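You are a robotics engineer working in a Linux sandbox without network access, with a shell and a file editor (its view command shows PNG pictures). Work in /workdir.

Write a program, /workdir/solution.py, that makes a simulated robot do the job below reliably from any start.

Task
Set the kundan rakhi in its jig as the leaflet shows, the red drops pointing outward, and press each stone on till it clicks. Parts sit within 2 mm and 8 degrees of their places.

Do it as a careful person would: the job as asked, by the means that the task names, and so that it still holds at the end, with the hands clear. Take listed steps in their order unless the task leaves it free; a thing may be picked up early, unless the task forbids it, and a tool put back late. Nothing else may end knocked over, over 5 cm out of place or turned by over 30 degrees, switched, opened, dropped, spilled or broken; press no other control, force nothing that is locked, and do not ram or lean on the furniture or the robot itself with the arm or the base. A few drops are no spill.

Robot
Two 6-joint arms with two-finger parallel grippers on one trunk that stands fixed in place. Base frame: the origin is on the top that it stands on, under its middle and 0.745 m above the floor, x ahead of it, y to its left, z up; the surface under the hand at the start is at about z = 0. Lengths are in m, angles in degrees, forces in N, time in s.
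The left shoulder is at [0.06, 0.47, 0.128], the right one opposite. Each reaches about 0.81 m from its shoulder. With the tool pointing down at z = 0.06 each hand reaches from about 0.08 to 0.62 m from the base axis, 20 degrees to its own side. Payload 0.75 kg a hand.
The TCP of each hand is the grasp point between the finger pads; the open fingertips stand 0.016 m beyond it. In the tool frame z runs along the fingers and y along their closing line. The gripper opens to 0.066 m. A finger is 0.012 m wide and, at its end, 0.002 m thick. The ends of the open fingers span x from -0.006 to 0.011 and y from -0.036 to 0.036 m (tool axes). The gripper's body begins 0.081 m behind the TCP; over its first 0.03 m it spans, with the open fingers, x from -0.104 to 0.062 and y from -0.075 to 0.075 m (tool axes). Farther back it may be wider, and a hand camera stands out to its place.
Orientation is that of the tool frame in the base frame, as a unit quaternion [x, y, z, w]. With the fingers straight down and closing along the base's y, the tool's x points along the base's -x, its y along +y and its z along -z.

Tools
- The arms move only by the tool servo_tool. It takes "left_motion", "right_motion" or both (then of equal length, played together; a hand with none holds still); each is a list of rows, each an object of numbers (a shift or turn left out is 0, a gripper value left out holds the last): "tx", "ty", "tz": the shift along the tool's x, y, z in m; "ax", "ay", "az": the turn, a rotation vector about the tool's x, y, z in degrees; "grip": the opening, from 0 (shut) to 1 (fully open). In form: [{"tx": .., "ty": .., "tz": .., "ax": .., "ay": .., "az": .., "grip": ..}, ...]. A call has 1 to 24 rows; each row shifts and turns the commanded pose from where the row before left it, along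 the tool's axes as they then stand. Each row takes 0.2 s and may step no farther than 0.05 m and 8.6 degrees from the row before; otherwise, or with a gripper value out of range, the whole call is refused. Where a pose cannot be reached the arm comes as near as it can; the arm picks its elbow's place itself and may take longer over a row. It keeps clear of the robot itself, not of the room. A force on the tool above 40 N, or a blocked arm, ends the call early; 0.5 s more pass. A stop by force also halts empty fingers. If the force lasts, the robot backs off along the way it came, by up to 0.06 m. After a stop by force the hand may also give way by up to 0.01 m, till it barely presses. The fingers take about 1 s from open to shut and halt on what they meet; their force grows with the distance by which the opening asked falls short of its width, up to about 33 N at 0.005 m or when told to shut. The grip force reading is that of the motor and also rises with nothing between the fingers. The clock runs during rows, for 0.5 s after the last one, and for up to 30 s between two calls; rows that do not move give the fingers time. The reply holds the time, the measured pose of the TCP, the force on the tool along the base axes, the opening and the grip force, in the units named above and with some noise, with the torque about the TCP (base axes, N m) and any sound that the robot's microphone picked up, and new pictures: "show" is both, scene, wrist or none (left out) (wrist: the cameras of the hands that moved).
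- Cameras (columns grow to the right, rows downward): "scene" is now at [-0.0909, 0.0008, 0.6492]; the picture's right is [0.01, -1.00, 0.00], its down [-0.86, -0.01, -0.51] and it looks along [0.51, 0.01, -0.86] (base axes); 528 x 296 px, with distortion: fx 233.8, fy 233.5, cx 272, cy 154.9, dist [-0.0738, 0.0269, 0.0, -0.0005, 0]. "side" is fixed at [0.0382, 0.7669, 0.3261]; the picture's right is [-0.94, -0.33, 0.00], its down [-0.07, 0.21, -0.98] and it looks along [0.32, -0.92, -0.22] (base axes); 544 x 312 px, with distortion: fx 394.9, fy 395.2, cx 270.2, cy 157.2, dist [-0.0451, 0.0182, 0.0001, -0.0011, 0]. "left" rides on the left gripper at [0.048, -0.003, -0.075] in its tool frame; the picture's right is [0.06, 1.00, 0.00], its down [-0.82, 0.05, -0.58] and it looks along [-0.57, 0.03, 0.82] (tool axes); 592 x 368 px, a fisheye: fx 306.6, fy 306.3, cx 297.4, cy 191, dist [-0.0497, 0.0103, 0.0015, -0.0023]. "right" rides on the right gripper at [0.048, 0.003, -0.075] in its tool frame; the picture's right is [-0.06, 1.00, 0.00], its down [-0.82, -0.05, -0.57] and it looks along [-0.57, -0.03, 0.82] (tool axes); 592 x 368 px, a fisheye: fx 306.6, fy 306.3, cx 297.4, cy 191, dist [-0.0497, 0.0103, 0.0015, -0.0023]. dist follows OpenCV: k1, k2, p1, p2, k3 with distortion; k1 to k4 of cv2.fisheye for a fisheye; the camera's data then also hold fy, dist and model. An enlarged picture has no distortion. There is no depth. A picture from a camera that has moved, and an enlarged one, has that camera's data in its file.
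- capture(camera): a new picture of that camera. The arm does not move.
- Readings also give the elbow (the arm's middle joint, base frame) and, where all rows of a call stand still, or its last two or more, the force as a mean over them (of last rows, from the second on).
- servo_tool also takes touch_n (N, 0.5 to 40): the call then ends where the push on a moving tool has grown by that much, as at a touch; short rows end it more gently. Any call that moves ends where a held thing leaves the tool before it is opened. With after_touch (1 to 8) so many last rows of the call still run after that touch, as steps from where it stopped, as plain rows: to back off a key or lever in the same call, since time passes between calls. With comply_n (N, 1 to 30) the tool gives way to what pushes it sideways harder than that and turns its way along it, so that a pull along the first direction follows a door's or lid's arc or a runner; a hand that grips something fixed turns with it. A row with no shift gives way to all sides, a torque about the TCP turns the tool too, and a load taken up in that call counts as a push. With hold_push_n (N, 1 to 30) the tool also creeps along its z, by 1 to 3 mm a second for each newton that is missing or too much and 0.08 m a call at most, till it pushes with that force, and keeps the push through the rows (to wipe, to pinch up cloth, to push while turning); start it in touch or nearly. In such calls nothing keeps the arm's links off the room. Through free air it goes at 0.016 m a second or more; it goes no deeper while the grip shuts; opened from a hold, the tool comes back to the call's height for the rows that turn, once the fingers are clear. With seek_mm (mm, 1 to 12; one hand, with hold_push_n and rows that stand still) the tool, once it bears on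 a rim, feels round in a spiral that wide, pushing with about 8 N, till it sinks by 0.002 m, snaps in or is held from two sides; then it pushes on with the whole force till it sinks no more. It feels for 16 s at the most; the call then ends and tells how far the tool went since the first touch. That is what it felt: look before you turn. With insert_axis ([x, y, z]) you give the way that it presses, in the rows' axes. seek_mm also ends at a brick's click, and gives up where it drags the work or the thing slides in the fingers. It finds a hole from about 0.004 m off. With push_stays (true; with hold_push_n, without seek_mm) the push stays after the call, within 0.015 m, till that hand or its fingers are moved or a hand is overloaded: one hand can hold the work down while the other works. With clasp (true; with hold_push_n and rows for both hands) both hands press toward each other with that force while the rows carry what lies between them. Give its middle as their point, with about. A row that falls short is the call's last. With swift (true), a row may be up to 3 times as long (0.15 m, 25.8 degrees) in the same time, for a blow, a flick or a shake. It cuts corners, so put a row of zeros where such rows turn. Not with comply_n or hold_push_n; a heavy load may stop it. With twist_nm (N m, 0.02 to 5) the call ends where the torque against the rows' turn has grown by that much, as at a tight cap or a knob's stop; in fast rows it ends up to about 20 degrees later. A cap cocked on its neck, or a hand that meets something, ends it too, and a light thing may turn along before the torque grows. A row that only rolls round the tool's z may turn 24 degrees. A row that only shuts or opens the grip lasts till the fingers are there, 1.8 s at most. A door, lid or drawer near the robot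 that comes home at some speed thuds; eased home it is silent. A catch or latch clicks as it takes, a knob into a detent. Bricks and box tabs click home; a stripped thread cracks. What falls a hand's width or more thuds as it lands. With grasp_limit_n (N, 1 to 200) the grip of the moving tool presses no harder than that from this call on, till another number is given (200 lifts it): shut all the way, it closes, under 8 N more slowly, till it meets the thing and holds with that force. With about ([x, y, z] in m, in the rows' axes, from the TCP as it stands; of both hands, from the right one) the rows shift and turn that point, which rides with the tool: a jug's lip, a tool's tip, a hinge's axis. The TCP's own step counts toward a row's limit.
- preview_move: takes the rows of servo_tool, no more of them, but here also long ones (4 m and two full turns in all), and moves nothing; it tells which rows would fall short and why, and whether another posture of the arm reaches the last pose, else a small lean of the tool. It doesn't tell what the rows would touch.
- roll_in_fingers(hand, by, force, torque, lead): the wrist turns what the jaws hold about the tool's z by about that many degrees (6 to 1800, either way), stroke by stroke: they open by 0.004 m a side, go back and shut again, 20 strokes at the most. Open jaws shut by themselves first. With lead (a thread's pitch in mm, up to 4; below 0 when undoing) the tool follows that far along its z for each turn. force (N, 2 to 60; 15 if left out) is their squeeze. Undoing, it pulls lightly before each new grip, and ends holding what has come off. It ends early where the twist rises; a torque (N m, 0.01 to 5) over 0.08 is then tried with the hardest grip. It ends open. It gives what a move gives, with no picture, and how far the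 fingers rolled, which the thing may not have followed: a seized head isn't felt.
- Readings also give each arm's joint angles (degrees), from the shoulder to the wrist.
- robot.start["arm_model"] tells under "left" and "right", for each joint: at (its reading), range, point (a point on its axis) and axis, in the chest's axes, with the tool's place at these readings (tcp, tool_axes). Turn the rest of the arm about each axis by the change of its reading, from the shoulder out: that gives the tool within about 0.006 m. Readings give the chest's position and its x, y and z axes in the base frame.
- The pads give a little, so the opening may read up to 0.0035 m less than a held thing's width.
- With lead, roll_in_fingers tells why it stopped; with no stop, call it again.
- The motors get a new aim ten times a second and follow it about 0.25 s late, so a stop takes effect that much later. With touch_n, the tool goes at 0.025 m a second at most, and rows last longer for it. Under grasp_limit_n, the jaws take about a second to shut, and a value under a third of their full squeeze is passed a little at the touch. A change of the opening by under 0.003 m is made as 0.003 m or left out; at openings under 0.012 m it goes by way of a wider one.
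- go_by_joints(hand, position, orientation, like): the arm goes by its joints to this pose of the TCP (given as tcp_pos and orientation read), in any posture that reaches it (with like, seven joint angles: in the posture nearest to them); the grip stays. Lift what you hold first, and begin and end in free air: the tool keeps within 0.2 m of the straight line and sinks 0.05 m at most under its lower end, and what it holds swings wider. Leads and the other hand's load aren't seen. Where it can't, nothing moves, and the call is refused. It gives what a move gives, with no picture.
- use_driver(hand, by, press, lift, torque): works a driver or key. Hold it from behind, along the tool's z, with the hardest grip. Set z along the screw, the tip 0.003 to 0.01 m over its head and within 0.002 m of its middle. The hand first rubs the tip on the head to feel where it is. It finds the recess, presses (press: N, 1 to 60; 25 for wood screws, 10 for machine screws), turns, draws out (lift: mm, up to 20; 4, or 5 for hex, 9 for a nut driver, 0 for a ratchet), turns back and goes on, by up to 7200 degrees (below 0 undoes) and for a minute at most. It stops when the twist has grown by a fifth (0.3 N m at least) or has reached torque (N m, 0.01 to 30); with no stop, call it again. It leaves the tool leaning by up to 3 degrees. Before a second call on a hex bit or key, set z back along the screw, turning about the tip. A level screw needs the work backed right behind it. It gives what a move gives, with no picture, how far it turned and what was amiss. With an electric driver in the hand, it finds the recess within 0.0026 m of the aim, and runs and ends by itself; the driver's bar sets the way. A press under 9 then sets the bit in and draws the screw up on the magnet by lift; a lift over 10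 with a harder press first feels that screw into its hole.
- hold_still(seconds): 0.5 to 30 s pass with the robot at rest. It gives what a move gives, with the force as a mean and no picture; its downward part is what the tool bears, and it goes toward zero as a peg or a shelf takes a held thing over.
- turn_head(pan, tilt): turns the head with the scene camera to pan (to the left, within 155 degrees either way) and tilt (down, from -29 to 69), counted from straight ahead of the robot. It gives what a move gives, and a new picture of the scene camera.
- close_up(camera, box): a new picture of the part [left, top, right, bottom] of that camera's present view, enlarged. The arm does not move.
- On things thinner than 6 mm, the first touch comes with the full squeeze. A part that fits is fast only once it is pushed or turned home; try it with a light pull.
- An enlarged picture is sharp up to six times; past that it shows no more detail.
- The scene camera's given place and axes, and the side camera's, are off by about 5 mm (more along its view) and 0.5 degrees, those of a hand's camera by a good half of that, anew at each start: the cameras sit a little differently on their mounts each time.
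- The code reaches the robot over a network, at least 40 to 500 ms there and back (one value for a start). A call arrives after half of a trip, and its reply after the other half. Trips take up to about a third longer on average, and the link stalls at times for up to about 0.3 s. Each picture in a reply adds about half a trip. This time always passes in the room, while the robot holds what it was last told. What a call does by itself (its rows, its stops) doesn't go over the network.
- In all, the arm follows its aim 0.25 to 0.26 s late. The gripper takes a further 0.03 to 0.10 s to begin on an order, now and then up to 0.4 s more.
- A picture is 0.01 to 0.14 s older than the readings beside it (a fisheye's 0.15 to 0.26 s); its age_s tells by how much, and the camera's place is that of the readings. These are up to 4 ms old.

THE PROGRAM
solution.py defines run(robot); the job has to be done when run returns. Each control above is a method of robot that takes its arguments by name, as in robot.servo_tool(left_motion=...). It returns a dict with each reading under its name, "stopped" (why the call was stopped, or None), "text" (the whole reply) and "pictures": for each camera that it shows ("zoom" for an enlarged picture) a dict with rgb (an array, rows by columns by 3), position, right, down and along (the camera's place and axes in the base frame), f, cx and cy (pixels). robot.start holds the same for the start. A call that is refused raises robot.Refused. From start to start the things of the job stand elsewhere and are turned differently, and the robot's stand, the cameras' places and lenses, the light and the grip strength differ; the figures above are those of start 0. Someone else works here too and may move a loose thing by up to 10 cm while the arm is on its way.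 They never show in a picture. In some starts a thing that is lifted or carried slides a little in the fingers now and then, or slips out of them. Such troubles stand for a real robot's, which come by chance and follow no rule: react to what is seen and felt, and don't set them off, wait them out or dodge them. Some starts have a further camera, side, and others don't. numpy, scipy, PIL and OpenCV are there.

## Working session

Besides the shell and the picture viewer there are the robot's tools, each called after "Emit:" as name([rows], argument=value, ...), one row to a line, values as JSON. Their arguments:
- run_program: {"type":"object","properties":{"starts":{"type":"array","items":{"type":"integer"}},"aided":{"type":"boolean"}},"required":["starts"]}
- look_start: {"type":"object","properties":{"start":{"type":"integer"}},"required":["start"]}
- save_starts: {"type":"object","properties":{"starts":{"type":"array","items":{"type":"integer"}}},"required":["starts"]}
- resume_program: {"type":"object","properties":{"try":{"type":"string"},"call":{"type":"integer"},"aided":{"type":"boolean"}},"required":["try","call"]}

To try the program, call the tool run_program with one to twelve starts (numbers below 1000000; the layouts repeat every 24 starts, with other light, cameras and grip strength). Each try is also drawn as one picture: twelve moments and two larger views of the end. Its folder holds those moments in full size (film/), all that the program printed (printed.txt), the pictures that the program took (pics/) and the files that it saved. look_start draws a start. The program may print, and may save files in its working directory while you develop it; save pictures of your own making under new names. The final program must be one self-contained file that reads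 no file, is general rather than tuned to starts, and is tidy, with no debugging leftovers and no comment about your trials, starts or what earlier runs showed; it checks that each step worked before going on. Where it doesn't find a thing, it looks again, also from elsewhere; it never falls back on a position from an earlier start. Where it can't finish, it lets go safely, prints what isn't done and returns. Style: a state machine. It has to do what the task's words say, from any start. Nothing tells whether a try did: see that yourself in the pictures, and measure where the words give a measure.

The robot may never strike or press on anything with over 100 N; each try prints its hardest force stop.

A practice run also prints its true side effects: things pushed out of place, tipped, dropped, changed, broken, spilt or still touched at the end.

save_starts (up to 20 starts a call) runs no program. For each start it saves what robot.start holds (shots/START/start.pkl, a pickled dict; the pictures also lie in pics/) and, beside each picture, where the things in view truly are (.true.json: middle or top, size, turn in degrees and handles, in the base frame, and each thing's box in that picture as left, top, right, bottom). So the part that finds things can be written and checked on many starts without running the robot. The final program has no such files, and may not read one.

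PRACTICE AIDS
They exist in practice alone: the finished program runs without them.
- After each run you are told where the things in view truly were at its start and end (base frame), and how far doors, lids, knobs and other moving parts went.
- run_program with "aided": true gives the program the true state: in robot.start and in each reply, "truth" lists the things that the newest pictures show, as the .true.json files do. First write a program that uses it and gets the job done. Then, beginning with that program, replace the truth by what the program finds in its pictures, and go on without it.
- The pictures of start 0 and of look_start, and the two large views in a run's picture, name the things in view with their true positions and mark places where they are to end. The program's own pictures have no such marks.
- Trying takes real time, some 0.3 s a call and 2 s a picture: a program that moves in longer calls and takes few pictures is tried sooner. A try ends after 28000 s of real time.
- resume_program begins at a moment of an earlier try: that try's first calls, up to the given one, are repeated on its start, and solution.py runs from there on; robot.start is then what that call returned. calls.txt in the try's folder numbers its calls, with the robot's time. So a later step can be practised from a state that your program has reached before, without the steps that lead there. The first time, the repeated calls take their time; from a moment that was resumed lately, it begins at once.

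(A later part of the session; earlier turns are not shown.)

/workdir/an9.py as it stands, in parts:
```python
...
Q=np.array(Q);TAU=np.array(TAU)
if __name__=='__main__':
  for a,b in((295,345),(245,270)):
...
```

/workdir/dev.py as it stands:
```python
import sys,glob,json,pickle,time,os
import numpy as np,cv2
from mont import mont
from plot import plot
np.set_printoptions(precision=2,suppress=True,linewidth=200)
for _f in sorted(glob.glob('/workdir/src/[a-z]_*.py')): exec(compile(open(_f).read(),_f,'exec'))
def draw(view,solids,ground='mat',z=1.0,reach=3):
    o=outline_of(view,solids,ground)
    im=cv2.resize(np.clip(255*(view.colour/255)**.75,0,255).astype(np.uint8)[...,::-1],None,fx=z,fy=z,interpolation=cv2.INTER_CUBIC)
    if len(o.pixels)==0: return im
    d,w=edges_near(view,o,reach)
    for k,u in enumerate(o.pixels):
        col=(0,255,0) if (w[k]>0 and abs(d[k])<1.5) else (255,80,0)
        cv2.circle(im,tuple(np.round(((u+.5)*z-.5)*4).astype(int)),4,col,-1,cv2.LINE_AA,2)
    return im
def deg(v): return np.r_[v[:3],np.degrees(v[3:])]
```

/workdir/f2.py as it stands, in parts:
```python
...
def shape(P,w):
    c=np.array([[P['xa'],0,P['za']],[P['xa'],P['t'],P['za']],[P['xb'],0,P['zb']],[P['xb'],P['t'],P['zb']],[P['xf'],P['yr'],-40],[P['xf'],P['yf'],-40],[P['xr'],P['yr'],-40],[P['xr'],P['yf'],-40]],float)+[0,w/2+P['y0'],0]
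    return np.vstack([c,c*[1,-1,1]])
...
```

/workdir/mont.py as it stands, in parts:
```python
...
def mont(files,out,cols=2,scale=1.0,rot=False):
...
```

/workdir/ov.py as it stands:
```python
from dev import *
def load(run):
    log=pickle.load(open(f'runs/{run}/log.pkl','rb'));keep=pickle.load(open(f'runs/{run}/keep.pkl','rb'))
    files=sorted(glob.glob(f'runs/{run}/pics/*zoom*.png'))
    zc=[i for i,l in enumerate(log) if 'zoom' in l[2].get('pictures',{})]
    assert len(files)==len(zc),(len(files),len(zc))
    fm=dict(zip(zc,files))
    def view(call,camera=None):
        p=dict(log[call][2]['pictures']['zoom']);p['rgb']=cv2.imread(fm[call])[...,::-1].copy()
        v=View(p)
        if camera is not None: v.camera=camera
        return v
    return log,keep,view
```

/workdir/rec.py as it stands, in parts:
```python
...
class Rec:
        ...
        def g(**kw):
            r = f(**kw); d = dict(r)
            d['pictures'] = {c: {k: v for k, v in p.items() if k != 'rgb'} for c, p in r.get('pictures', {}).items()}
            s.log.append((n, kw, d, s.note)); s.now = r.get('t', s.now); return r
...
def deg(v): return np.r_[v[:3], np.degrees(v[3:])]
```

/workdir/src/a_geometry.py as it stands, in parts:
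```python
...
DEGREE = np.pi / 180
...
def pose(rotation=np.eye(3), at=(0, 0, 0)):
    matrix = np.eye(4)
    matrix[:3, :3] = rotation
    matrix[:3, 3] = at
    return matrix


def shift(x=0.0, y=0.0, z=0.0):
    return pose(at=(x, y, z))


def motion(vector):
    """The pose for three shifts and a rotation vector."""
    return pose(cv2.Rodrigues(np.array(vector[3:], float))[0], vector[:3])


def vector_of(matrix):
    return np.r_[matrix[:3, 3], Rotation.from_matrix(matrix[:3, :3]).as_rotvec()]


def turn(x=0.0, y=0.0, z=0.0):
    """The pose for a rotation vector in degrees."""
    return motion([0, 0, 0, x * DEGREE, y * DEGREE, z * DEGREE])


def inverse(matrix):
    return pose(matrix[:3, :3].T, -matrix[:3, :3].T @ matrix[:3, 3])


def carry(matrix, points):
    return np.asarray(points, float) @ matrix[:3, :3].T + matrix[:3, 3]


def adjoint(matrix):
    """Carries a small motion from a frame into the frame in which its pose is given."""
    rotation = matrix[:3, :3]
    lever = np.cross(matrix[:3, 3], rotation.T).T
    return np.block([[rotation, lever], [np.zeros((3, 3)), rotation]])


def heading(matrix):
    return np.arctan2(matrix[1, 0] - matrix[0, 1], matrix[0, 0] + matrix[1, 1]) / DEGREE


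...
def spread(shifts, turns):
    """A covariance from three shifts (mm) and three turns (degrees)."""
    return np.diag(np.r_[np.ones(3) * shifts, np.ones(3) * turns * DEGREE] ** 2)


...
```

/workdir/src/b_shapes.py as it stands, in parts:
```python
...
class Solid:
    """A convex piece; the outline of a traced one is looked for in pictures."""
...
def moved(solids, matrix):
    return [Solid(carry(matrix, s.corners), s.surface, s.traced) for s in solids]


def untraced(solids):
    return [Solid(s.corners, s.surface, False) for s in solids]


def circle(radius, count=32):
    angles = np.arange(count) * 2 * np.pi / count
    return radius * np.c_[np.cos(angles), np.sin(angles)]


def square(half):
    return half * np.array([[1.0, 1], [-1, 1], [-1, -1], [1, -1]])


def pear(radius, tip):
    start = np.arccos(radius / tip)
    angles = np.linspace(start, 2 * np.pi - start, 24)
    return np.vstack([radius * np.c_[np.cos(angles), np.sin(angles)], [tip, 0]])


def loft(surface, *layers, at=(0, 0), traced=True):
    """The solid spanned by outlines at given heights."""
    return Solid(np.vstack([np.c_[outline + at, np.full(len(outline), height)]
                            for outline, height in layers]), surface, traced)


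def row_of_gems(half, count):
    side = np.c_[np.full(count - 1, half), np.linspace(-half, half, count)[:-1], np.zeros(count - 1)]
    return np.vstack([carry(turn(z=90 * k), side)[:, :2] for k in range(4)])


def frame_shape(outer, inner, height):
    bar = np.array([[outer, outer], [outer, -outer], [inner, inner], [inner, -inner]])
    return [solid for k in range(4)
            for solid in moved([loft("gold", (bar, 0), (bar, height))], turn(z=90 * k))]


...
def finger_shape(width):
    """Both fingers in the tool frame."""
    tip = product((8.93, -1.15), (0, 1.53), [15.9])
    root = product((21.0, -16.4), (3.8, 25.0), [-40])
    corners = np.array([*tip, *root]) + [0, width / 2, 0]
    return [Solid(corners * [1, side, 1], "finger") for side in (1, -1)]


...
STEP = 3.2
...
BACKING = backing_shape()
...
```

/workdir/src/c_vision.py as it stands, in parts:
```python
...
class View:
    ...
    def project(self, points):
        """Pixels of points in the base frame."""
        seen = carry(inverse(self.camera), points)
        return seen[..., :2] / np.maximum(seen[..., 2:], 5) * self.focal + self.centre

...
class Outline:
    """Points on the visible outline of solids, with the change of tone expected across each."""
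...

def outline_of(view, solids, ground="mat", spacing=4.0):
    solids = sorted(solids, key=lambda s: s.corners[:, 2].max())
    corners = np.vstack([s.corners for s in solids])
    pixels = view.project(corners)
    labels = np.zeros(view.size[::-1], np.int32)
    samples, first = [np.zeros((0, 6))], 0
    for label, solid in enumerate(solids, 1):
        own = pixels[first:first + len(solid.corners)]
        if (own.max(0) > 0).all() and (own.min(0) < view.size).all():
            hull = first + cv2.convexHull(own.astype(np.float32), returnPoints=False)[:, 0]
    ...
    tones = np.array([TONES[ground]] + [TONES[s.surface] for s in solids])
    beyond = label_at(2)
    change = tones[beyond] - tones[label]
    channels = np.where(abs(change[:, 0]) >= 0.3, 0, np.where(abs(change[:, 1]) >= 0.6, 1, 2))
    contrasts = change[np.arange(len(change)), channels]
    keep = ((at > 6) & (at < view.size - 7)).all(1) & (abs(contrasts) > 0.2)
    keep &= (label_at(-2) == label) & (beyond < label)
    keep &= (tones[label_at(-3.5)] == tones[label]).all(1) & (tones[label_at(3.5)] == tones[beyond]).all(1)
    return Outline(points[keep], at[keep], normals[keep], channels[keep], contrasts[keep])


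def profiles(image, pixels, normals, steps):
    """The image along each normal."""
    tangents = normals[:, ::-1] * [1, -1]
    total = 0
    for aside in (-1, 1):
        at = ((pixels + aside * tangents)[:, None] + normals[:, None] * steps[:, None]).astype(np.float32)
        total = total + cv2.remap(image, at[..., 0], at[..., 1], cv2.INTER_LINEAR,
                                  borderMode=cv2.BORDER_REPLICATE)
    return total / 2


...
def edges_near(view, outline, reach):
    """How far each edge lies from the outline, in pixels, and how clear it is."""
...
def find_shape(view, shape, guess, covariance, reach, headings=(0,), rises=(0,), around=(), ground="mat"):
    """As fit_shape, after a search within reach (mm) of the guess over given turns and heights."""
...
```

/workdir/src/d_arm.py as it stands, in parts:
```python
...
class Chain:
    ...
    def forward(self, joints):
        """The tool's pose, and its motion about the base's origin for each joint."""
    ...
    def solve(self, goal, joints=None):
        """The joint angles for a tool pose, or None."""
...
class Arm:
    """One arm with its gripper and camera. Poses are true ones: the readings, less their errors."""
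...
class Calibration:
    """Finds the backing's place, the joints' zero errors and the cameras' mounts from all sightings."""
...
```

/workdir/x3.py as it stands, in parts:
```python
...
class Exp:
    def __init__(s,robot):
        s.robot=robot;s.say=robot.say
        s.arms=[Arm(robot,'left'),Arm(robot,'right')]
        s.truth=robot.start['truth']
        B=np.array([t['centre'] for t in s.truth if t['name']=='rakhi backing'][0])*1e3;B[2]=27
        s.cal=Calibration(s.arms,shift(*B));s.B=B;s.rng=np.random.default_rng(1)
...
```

View /workdir/pics/o1.png

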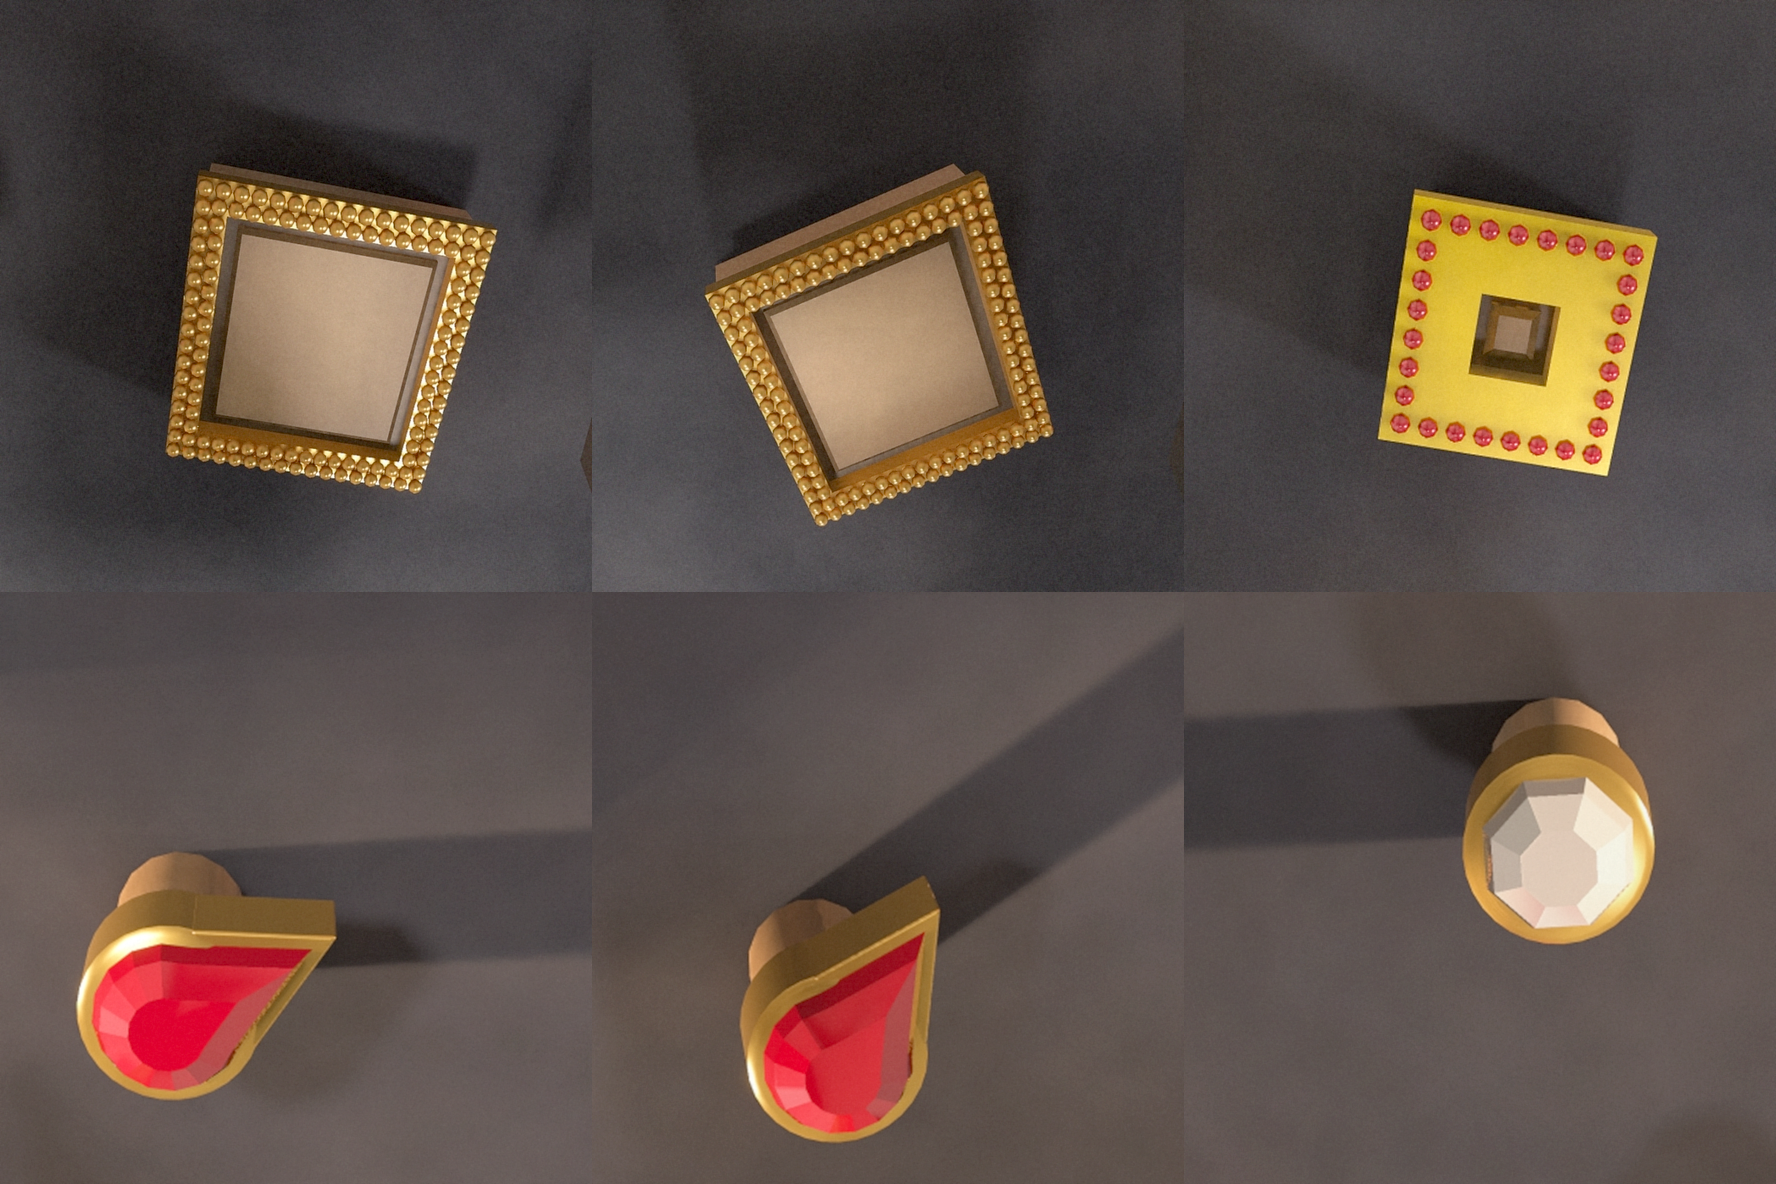

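```bash
cd /workdir && cat > bundle.py <<'E'
from ov import *
import inspect,dev
src=open('src/c_vision.py').read();a=src.index('def outline_of');b=src.index('def profiles')
exec(src[a:b].replace('def outline_of','def outline_ix').replace('return Outline(points[keep], at[keep], normals[keep], channels[keep], contrasts[keep])','return Outline(points[keep], at[keep], normals[keep], channels[keep], contrasts[keep]),start[keep],end[keep],samples[keep,3]').replace('solids = sorted(solids, key=lambda s: s.corners[:, 2].max())','order=sorted(range(len(solids)),key=lambda i:round(solids[i].corners[:,2].max(),6));outline_ix.order=order;solids=[solids[i] for i in order]'))
def backing_p(R,th,sr,sh,sc,st,rd,rg,ph,pt):
    def stud(at,foot): return loft("gold",(circle(sr,16),foot),(circle(sr,16),foot+sh-sc),(circle(st,16),foot+sh),at=at)
    out=[s for s in BACKING if not s.traced];disc=circle(R,96);out.append(loft('felt',(disc,0),(disc,-th)))
    for k in range(4):
        out+=moved([stud((rg,0),0)],turn(z=90*k))+moved([stud((rd,0),0)],turn(z=45+90*k))
    post=loft("gold",(square(ph),3*STEP),(square(ph),pt-.6),(square(ph-.6),pt))
    return out+moved([post],turn(z=45))+[stud((0,0),pt)]
def gem_p(count,surface): return lambda o,i,h,row,r,g,top: frame_shape(o,i,h)+[loft(surface,(circle(r,8),h),(circle(r,8),h+g),(0.55*circle(r,8),top),at=at) for at in row_of_gems(row,count)]
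def chain_p(o,i,h,r,m,r1,r2):
    layers=[(circle(r*np.cos(x),10),m+r*np.sin(x)) for x in(-.3,.2,.7,1.2)]
    return frame_shape(o,i,h)+[loft('gold',*layers,at=at) for at in np.vstack([row_of_gems(r1,16),row_of_gems(r2,14)])]
def round_p(surface): return lambda R,h,lip,up,g,g0,g1,t,top:[loft('gold',(circle(R),0),(circle(R),h),(circle(R-lip),h+up)),loft(surface,(circle(g,8),g0),(circle(g,8),g1),(circle(t,8),top))]
def drop_p(R,tip,h,lip,up,g,gt,g0,g1,t,top):
    return [loft('gold',(pear(R,tip),0),(pear(R,tip),h),(pear(R-lip,tip-2*lip),h+up)),loft('red',(pear(g,gt),g0),(pear(g,gt),g1),(pear(g,gt)*t,top))]
def finger_p(w):
    def f(x1,x0,th,z,X1,X0,Y0,Y1,dw):
        c=np.array([*product((x1,x0),(0,th),[z]),*product((X1,X0),(Y0,Y1),[-40])])+[0,w/2+dw,0]
        return [Solid(c*[1,s,1],'finger') for s in(1,-1)]
    return f
MODELS={'backing':(backing_p,[43,3,2,3.25,.8,1.2,28.5,37.55,2.5,13.4]),
 'crystal':(gem_p(11,'white'),[22,17.54,2.9,19.72,1.73,.3,4.86]),'ruby':(gem_p(7,'red'),[13,9.04,2.9,11.08,1.63,.3,4.8]),'tile':(gem_p(8,'red'),[8.5,2.7,3.7,7,.6,.15,4.3]),
 'chain':(chain_p,[17.5,13.3,2.9,1.05,3.8,16.4,14.3]),'round':(None,[5.2,5.4,.4,.4,4.25,5.8,6.3,2.2,8.2]),'drop':(drop_p,[5.2,10.34,5.4,.4,.4,4.1,8.5,5.8,6.2,.52,8.2]),
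 'fingers':(None,[8.93,-1.15,1.53,15.9,21,-16.4,3.8,25,0])}
def model(k):
    if k['tag']=='backing': return 'backing',backing_p
    if k['tag']=='fingers': return 'fingers',finger_p(k['width'])
    if k['kind'] in('white','green'): return 'round',round_p(k['kind'])
    return k['kind'],MODELS[k['kind']][0]
def main(runs,iters=7):
    idx={};n=0
    def alloc(key,m):
        nonlocal n
        idx[key]=np.arange(n,n+m);n+=m
    shape0={m:np.array(v[1],float) for m,v in MODELS.items()};shape={m:v.copy() for m,v in shape0.items()}
    for m in shape: alloc(m,len(shape[m]))
    obs=[];arms={};objs={}
    for run in runs:
        log,keep,view=load(run)
        class R: start=log[0][2]
        R.start['pictures']={c:dict(p,rgb=np.zeros((368,592,3))) for c,p in R.start['pictures'].items()}
        B=np.array([t['centre'] for t in R.start['truth'] if t['name']=='rakhi backing'][0])*1e3;B[2]=27
        for side in('left','right'): arms[run,side]=Arm(R,side);alloc((run,side),12)
        cal=Calibration([arms[run,'left'],arms[run,'right']],shift(*B))
        for k in keep:
            k['run']=run;k['view']=lambda k=k,view=view:view(k['call'],np.eye(4))
            k['obj']=None if k['tag']=='fingers' else k.get('kind','backing')
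            if k['obj'] and k['obj'] not in objs: alloc(('obj',k['obj']),4);objs[k['obj']]=np.zeros(4)
            k['world']=shift(*B) if k['tag']=='backing' else k['pose']
            if k['tag']=='part':
                if k['kind']=='drop': k['world']=shift(-2.6,0,0)@k['world']
                a=arms[run,k['side']];v=view(k['call'],k['camera']);g=k['backing']@inverse(shift(*B))@k['world']
                f=find_shape(v,model(k)[1](*shape[model(k)[0]]),g,spread(4,.5),8,rises=(-3,0,3));k['pose']=f.pose
            k['seen']=inverse(k['camera'])@k['pose'];obs.append(k)
    def pred(k):
        a=arms[k['run'],k['side']]
        if k['obj'] is None: return inverse(a.mount),None,None
        T,M=a.chain.forward(k['joints']+a.offsets);o=objs[k['obj']];W=k['world']@motion([o[0],o[1],o[2],0,0,o[3]])
        return inverse(T@a.mount)@W,W,M
    for it in range(-4,iters):
        H=np.zeros((n,n));g=np.zeros(n);stats={}
        for k in obs:
            m,fn=model(k);p=shape[m];a=arms[k['run'],k['side']];P,W,M=pred(k);seen=k['seen']
            e=vector_of(inverse(P)@seen)   # seen = P @ motion(e)
            gi=idx[k['run'],k['side']];Jg=np.zeros((6,12));Jg[:,6:]=adjoint(inverse(seen))
            if W is not None:
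                Jg[:,:6]=adjoint(inverse(W))@M;Jg=np.c_[Jg,-np.eye(6)[:,[0,1,2,5]]];gi=np.r_[gi,idx['obj',k['obj']]]
            S=np.linalg.inv(spread(.05,.1) if W is None else spread(.25,.12))
            N=len(gi)+len(p);h=np.zeros((6+N,6+N));b=np.zeros(6+N)
            A=np.c_[np.eye(6),Jg,np.zeros((6,len(p)))];h+=A.T@S@A;b+=A.T@S@e
            if it<0:
                h[:6,:6]+=np.linalg.inv(spread(.3,.3) if m=='backing' else spread(3,5));sup=0
            else:
                v=k['view']();solids=fn(*p);around=untraced(moved(finger_shape(k['width']),inverse(a.mount))) if W is not None else []
                # sort by height in the object's frame: work in that frame
                v.camera=inverse(seen);around=moved(around,inverse(seen))
                if W is None: around=[Solid(np.c_[circle(200),np.full(32,70)],'felt',False)]
                if W is None:
                    flip=turn(180);v.camera=flip@v.camera;wrap=lambda s:moved(s,flip);around=moved(untraced(moved(BACKING,inverse(k['tool'])@k['backing'])),flip)
                else: flip=np.eye(4);wrap=lambda s:s
                o,s0,s1,sh=outline_ix(v,wrap(solids)+around);order=outline_ix.order
                def pts(p):
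                    ss=wrap(fn(*p))+around;c=np.vstack([ss[i].corners for i in order]);return c[s0]+(c[s1]-c[s0])*sh[:,None]
                reach=5 if it<2 else 3
                gaps,clear=edges_near(v,o,reach);w=clear/(1+(gaps/(2 if it<2 else 1.2))**2)**2/1.5**2
                Jp=[]
                for j in range(len(p)):
                    d=p.copy();d[j]+=1e-3;Jp.append(((v.project(pts(d))-o.pixels)*o.normals).sum(1)/1e-3)
                Jv=[((v.project(carry(flip@motion(np.eye(6)[j]*1e-4)@inverse(flip),o.points))-o.pixels)*o.normals).sum(1)/1e-4 for j in range(6)]
                A=np.c_[np.array(Jv).T,np.zeros((len(gaps),len(gi))),np.array(Jp).T]
                h+=A.T@(A*w[:,None]);b+=A.T@(w*-gaps);sup=((clear>0)&(abs(gaps)<1.5)).mean()
            K=np.linalg.inv(h[:6,:6]);allix=np.r_[gi,idx[m]]
            H[np.ix_(allix,allix)]+=h[6:,6:]-h[6:,:6]@K@h[:6,6:];g[allix]+=b[6:]-h[6:,:6]@K@b[:6]
            k['back']=(K,h[:6,6:],b[:6],allix);stats.setdefault(m,[]).append(np.r_[deg(e),sup])
        def prior(ix,x,s): H[ix,ix]+=1/np.square(s);g[ix]+=x/np.square(s)
        for m in shape: prior(idx[m],shape[m]-shape0[m],np.full(len(shape[m]),.3) if m!='fingers' else np.r_[.05,.05,.3,.01,2,2,1,2,.3])
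        for key,a in arms.items(): prior(idx[key],np.r_[a.offsets,vector_of(inverse(a.given_mount)@a.mount)],np.r_[[3*DEGREE]*6,[4]*3,[.35*DEGREE]*3])
        for o in objs: prior(idx['obj',o],objs[o],np.r_[.01,.01,.01,.01*DEGREE] if o=='backing' else np.r_[.15,.15,.05,.05*DEGREE])
        step=-np.linalg.solve(H,g)
        for k in obs:
            if it>=0: K,hx,b,ix=k['back'];k['seen']=k['seen']@motion(-K@(b+hx@step[ix]))
        for m in shape: shape[m]+=step[idx[m]]
        for key,a in arms.items(): a.offsets=a.offsets+step[idx[key][:6]];a.mount=a.mount@motion(step[idx[key][6:]])
        for o in objs: objs[o]+=step[idx['obj',o]]
        if it in(0,iters-1):
            print('iter',it)
            for m in shape: D=np.array(stats[m]);print(' ',m,shape[m],'\n      mean',D.mean(0),'std',D.std(0))
    print(objs)
    for key,a in arms.items(): print(key,np.degrees(a.offsets),deg(vector_of(inverse(a.given_mount)@a.mount)))
    out=[{kk:v for kk,v in k.items() if kk not in('view','back')}|{'pred':pred(k)[0],'mount':arms[k['run'],k['side']].mount} for k in obs]
    pickle.dump((shape,out),open('bundle.pkl','wb'))
if __name__=='__main__': main(['012_start1','012_start5','012_start42'])
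E
time python3 bundle.py
```

```text
iter 0
  backing [42.88  2.68  1.9   3.3   0.73  1.22 28.29 37.31  2.55 13.33] 
      mean [-0.04 -0.09 -0.05  0.13 -0.18  0.    0.91] std [0.32 0.48 0.47 0.29 0.26 0.13 0.07]
  crystal [22.26 17.86  2.91 20.04  1.73  0.51  5.1 ] 
      mean [-0.6   0.38  1.93  0.    0.04  0.05  0.64] std [0.87 0.87 0.55 0.48 0.35 0.12 0.11]
  ruby [13.03  9.14  3.04 11.15  1.74  0.13  4.9 ] 
      mean [-0.9   0.68  0.84 -0.19 -0.01  0.06  0.47] std [0.75 1.1  0.83 0.37 0.53 0.13 0.09]
  tile [8.68 2.86 4.03 7.23 0.69 0.26 4.83] 
      mean [-0.74  0.18  3.12 -0.07  0.06  0.11  0.53] std [1.15 1.01 0.53 0.36 0.43 0.14 0.11]
  chain [17.41 13.44  3.27  0.97  3.97 16.41 14.29] 
      mean [-1.1   0.04  0.28 -0.17 -0.02  0.1   0.58] std [1.11 0.49 0.87 0.47 0.62 0.19 0.07]
  round [5.24 5.65 0.4  0.4  4.31 5.93 6.45 2.2  8.2 ] 
      mean [-0.78 -0.69  1.75  0.18 -0.14 -0.05  0.8 ] std [0.87 0.79 0.45 0.37 0.33 0.07 0.07]
  drop [ 5.21 10.45  5.55  0.4   0.4   4.18  8.51  5.72  6.28  0.52  8.2 ] 
      mean [-1.09 -1.27  1.35  0.24 -0.49  0.01  0.63] std [0.77 0.72 0.53 0.72 0.41 0.25 0.07]
  fingers [  8.67  -1.28   1.38  15.9   19.63 -19.11   4.71  26.79   0.05] 
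      mean [ 0.34 -0.12 -1.48 -0.09  0.19  0.14  0.75] std [0.67 0.24 1.7  0.18 0.14 0.38 0.1 ]
iter 6
  backing [42.8   2.62  1.89  3.29  0.69  1.29 28.21 37.2   2.58 13.26] 
      mean [ 0.03 -0.08 -0.04  0.05 -0.03 -0.01  0.93] std [0.46 0.56 0.45 0.08 0.07 0.05 0.06]
  crystal [22.13 17.88  2.96 20.01  1.7   0.69  5.29] 
      mean [-0.06  0.06  0.02 -0.01 -0.02  0.    0.68] std [0.34 0.45 0.3  0.05 0.06 0.06 0.11]
  ruby [12.98  9.18  3.14 11.13  1.84  0.31  4.97] 
      mean [-0.09  0.05  0.06 -0.03 -0.01  0.01  0.74] std [0.33 0.56 0.37 0.04 0.05 0.06 0.13]
  tile [8.65 2.88 4.04 7.21 0.71 0.33 4.87] 
      mean [-0.05 -0.01 -0.01  0.02 -0.01  0.01  0.77] std [0.34 0.33 0.26 0.04 0.05 0.05 0.11]
  chain [17.28 13.57  3.68  0.85  3.93 16.46 14.28] 
      mean [-0.11 -0.03  0.04 -0.01 -0.02  0.01  0.68] std [0.45 0.46 0.45 0.03 0.09 0.04 0.1 ]
  round [5.22 5.64 0.4  0.4  4.33 5.97 6.34 2.2  8.2 ] 
      mean [-0.08 -0.06  0.02  0.03 -0.01 -0.    0.8 ] std [0.33 0.33 0.27 0.06 0.04 0.01 0.06]
  drop [ 5.19 10.41  5.56  0.4   0.4   4.26  8.4   5.89  6.15  0.52  8.2 ] 
      mean [-0.13 -0.13  0.    0.02 -0.02 -0.    0.73] std [0.36 0.29 0.24 0.04 0.02 0.07 0.07]
  fingers [  8.74  -1.17   1.11  15.9   20.02 -19.72   5.16  25.94  -0.05] 
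      mean [-0.01 -0.01 -0.    0.01 -0.01  0.01  0.75] std [0.03 0.05 0.01 0.05 0.03 0.05 0.11]
{'backing': array([ 0.  , -0.01, -0.  , -0.  ]), 'crystal': array([-0.41,  0.41,  0.01,  0.  ]), 'chain': array([-0.68, -0.18,  0.02,  0.  ]), 'ruby': array([-0.61,  0.35,  0.04,  0.  ]), 'tile': array([-0.34, -0.09, -0.01,  0.  ]), 'white': array([-0.6 , -0.77,  0.03, -0.  ]), 'drop': array([-0.81, -0.86,  0.  , -0.  ]), 'green': array([-0.39,  0.02, -0.  , -0.  ])}
('012_start1', 'left') [-0.85  0.16 -0.15  1.08  1.01 -0.17] [-0.77  1.1   6.08 -0.09 -0.04 -0.08]
('012_start1', 'right') [ 0.25  0.54 -0.68 -2.68  1.35  0.92] [ 0.48 -1.91 -3.    0.01 -0.48  0.32]
('012_start5', 'left') [-1.38  0.36 -1.    2.35  2.56 -6.26] [-0.53  3.86 -0.38 -0.02  0.19 -0.39]
('012_start5', 'right') [-0.85  0.9  -1.24  0.13  2.81 -2.32] [ 1.12  1.63  2.48 -0.2   0.02 -0.34]
('012_start42', 'left') [-0.25 -0.7   0.92  1.44 -1.22 -0.7 ] [-1.39  2.62 -6.69 -0.04  0.52 -0.68]
('012_start42', 'right') [-1.18  0.12 -0.44  1.79  1.89 -0.25] [-0.9  -2.13  7.58 -0.13  0.05 -0.11]
real	0m49.177s
user	0m48.130s
sys	0m0.868s
```

```bash
cd /workdir && sed -i 's/np.r_\[.01,.01,.01,.01\*DEGREE\] if o==.backing. else np.r_\[.15,.15,.05,.05\*DEGREE\]/np.r_[.3,.3,.05,.01*DEGREE] if o=="backing" else np.r_[.3,.3,.05,.05*DEGREE]/' bundle.py && python3 bundle.py | sed -n '/iter 6/,$p' && cat > b2.py <<'E'
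from bundle import *
shape,obs=pickle.load(open('bundle.pkl','rb'));L={};E={};ims={}
for k in obs:
    if k['run'] not in L: L[k['run']]=load(k['run'])[2]
    if k['tag']=='fingers': continue
    m,fn=model(k);v=L[k['run']](k['call'],inverse(k['pred']));fing=moved(finger_shape(k['width']),v.camera@inverse(k['mount']))
    f=find_shape(v,fn(*shape[m]),np.eye(4),spread(5,(.4,.4,5)),3,around=fing)
    ray=-v.camera[:3,3]/np.linalg.norm(v.camera[:3,3]);d=f.pose[:3,3]@ray
    E.setdefault((m,k['run'][4:]),[]).append([d,np.linalg.norm(f.pose[:3,3]-d*ray),heading(f.pose),f.support])
    if k['run'].endswith(sys.argv[1]) and m not in ims: ims[m]=draw(v,moved(fn(*shape[m]),f.pose)+untraced(fing))
for key in sorted(E): D=np.array(E[key]);print(key,'depth,lat,yaw,support',D.mean(0),D.std(0))
mont([ims[m] for m in ims if m!='backing'],'pics/o1.png',3)
E
python3 b2.py start42
```

```text
iter 6
  backing [42.84  2.62  1.89  3.29  0.68  1.29 28.24 37.23  2.58 13.27] 
      mean [-0.   -0.01 -0.03  0.03 -0.03 -0.01  0.93] std [0.41 0.48 0.39 0.08 0.07 0.05 0.06]
  crystal [22.13 17.88  2.96 20.02  1.7   0.7   5.27] 
      mean [-0.03 -0.    0.01 -0.02 -0.03  0.    0.68] std [0.34 0.45 0.31 0.05 0.06 0.06 0.11]
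  ruby [12.98  9.18  3.14 11.13  1.83  0.32  4.96] 
      mean [-0.04 -0.01  0.06 -0.03 -0.01  0.01  0.74] std [0.33 0.56 0.37 0.04 0.05 0.06 0.13]
  tile [8.65 2.88 4.04 7.21 0.71 0.33 4.87] 
      mean [-0.03 -0.02 -0.01  0.   -0.02  0.01  0.77] std [0.34 0.33 0.26 0.04 0.06 0.05 0.11]
  chain [17.28 13.57  3.69  0.85  3.94 16.46 14.28] 
      mean [-0.04 -0.02  0.03 -0.02 -0.02  0.01  0.68] std [0.45 0.46 0.46 0.03 0.09 0.04 0.09]
  round [5.22 5.65 0.4  0.4  4.33 5.97 6.34 2.2  8.2 ] 
      mean [-0.05 -0.04  0.    0.02 -0.01 -0.    0.8 ] std [0.32 0.28 0.23 0.06 0.04 0.01 0.06]
  drop [ 5.2  10.42  5.56  0.4   0.4   4.27  8.41  5.89  6.16  0.52  8.2 ] 
      mean [-0.07 -0.06 -0.01  0.01 -0.02 -0.    0.73] std [0.33 0.25 0.22 0.04 0.02 0.07 0.07]
  fingers [  8.74  -1.17   1.13  15.9   20.   -19.84   5.17  26.    -0.04] 
      mean [-0.01 -0.02 -0.    0.01 -0.01  0.01  0.75] std [0.03 0.05 0.01 0.06 0.03 0.05 0.1 ]
{'backing': array([-0.5 , -0.72, -0.08, -0.  ]), 'crystal': array([-0.84, -0.11,  0.01,  0.  ]), 'chain': array([-1.06, -0.64,  0.02,  0.  ]), 'ruby': array([-0.95, -0.16,  0.04,  0.  ]), 'tile': array([-0.78, -0.58, -0.01,  0.  ]), 'white': array([-1.55, -1.54,  0.01, -0.  ]), 'drop': array([-1.7 , -1.64, -0.01, -0.  ]), 'green': array([-1.13, -0.76, -0.  , -0.  ])}
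('012_start1', 'left') [-0.77  0.13 -0.12  1.08  0.94 -0.1 ] [-0.77  1.11  6.1  -0.08 -0.04 -0.08]
('012_start1', 'right') [ 0.27  0.37 -0.39 -2.68  1.26  0.94] [ 0.46 -1.91 -3.08  0.   -0.47  0.31]
('012_start5', 'left') [-1.3   0.34 -0.99  2.35  2.51 -6.19] [-0.53  3.87 -0.33 -0.    0.19 -0.39]
('012_start5', 'right') [-0.84  0.74 -0.96  0.11  2.72 -2.3 ] [ 1.12  1.66  2.39 -0.2   0.03 -0.34]
('012_start42', 'left') [-0.17 -0.72  0.95  1.45 -1.29 -0.62] [-1.37  2.64 -6.68 -0.02  0.51 -0.67]
('012_start42', 'right') [-1.17 -0.05 -0.15  1.8   1.79 -0.23] [-0.9  -2.13  7.51 -0.14  0.05 -0.11]
('backing', 'start1') depth,lat,yaw,support [-0.24  0.68 -0.02  0.94] [0.32 0.37 0.11 0.05]
('backing', 'start42') depth,lat,yaw,support [ 0.03  0.52 -0.03  0.91] [0.48 0.24 0.08 0.07]
('backing', 'start5') depth,lat,yaw,support [ 0.18  0.65 -0.02  0.94] [0.33 0.33 0.12 0.05]
('chain', 'start1') depth,lat,yaw,support [-0.09  0.27 -0.01  0.72] [0.23 0.1  0.07 0.06]
('chain', 'start42') depth,lat,yaw,support [0.03 0.6  0.   0.72] [0.34 0.21 0.09 0.04]
('chain', 'start5') depth,lat,yaw,support [-0.58  0.63  0.03  0.76] [0.56 0.23 0.08 0.02]
('crystal', 'start1') depth,lat,yaw,support [0.17 0.26 0.03 0.71] [0.17 0.09 0.06 0.07]
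('crystal', 'start42') depth,lat,yaw,support [-0.27  0.71 -0.04  0.67] [0.46 0.16 0.13 0.1 ]
('crystal', 'start5') depth,lat,yaw,support [-0.09  0.56  0.03  0.7 ] [0.33 0.21 0.07 0.09]
('drop', 'start1') depth,lat,yaw,support [0.16 0.44 0.04 0.7 ] [0.23 0.28 0.41 0.04]
('drop', 'start42') depth,lat,yaw,support [-0.23  0.36  0.    0.73] [0.25 0.1  0.35 0.08]
('drop', 'start5') depth,lat,yaw,support [-0.01  0.4  -0.05  0.77] [0.29 0.07 0.27 0.05]
('round', 'start1') depth,lat,yaw,support [0.16 0.38 0.03 0.8 ] [0.35 0.24 0.22 0.06]
('round', 'start42') depth,lat,yaw,support [-0.12  0.38 -0.07  0.81] [0.27 0.15 0.35 0.06]
('round', 'start5') depth,lat,yaw,support [-0.09  0.37  0.03  0.79] [0.34 0.15 0.33 0.07]
('ruby', 'start1') depth,lat,yaw,support [ 0.25  0.42 -0.02  0.81] [0.14 0.19 0.04 0.05]
('ruby', 'start42') depth,lat,yaw,support [ 0.16  0.78 -0.    0.7 ] [0.35 0.35 0.03 0.09]
('ruby', 'start5') depth,lat,yaw,support [-0.41  0.55  0.04  0.73] [0.43 0.19 0.11 0.14]
('tile', 'start1') depth,lat,yaw,support [ 0.03  0.29 -0.    0.7 ] [0.2  0.11 0.05 0.04]
('tile', 'start42') depth,lat,yaw,support [ 0.09  0.38 -0.04  0.76] [0.36 0.25 0.03 0.08]
('tile', 'start5') depth,lat,yaw,support [-0.11  0.56  0.06  0.87] [0.19 0.31 0.02 0.11]
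```

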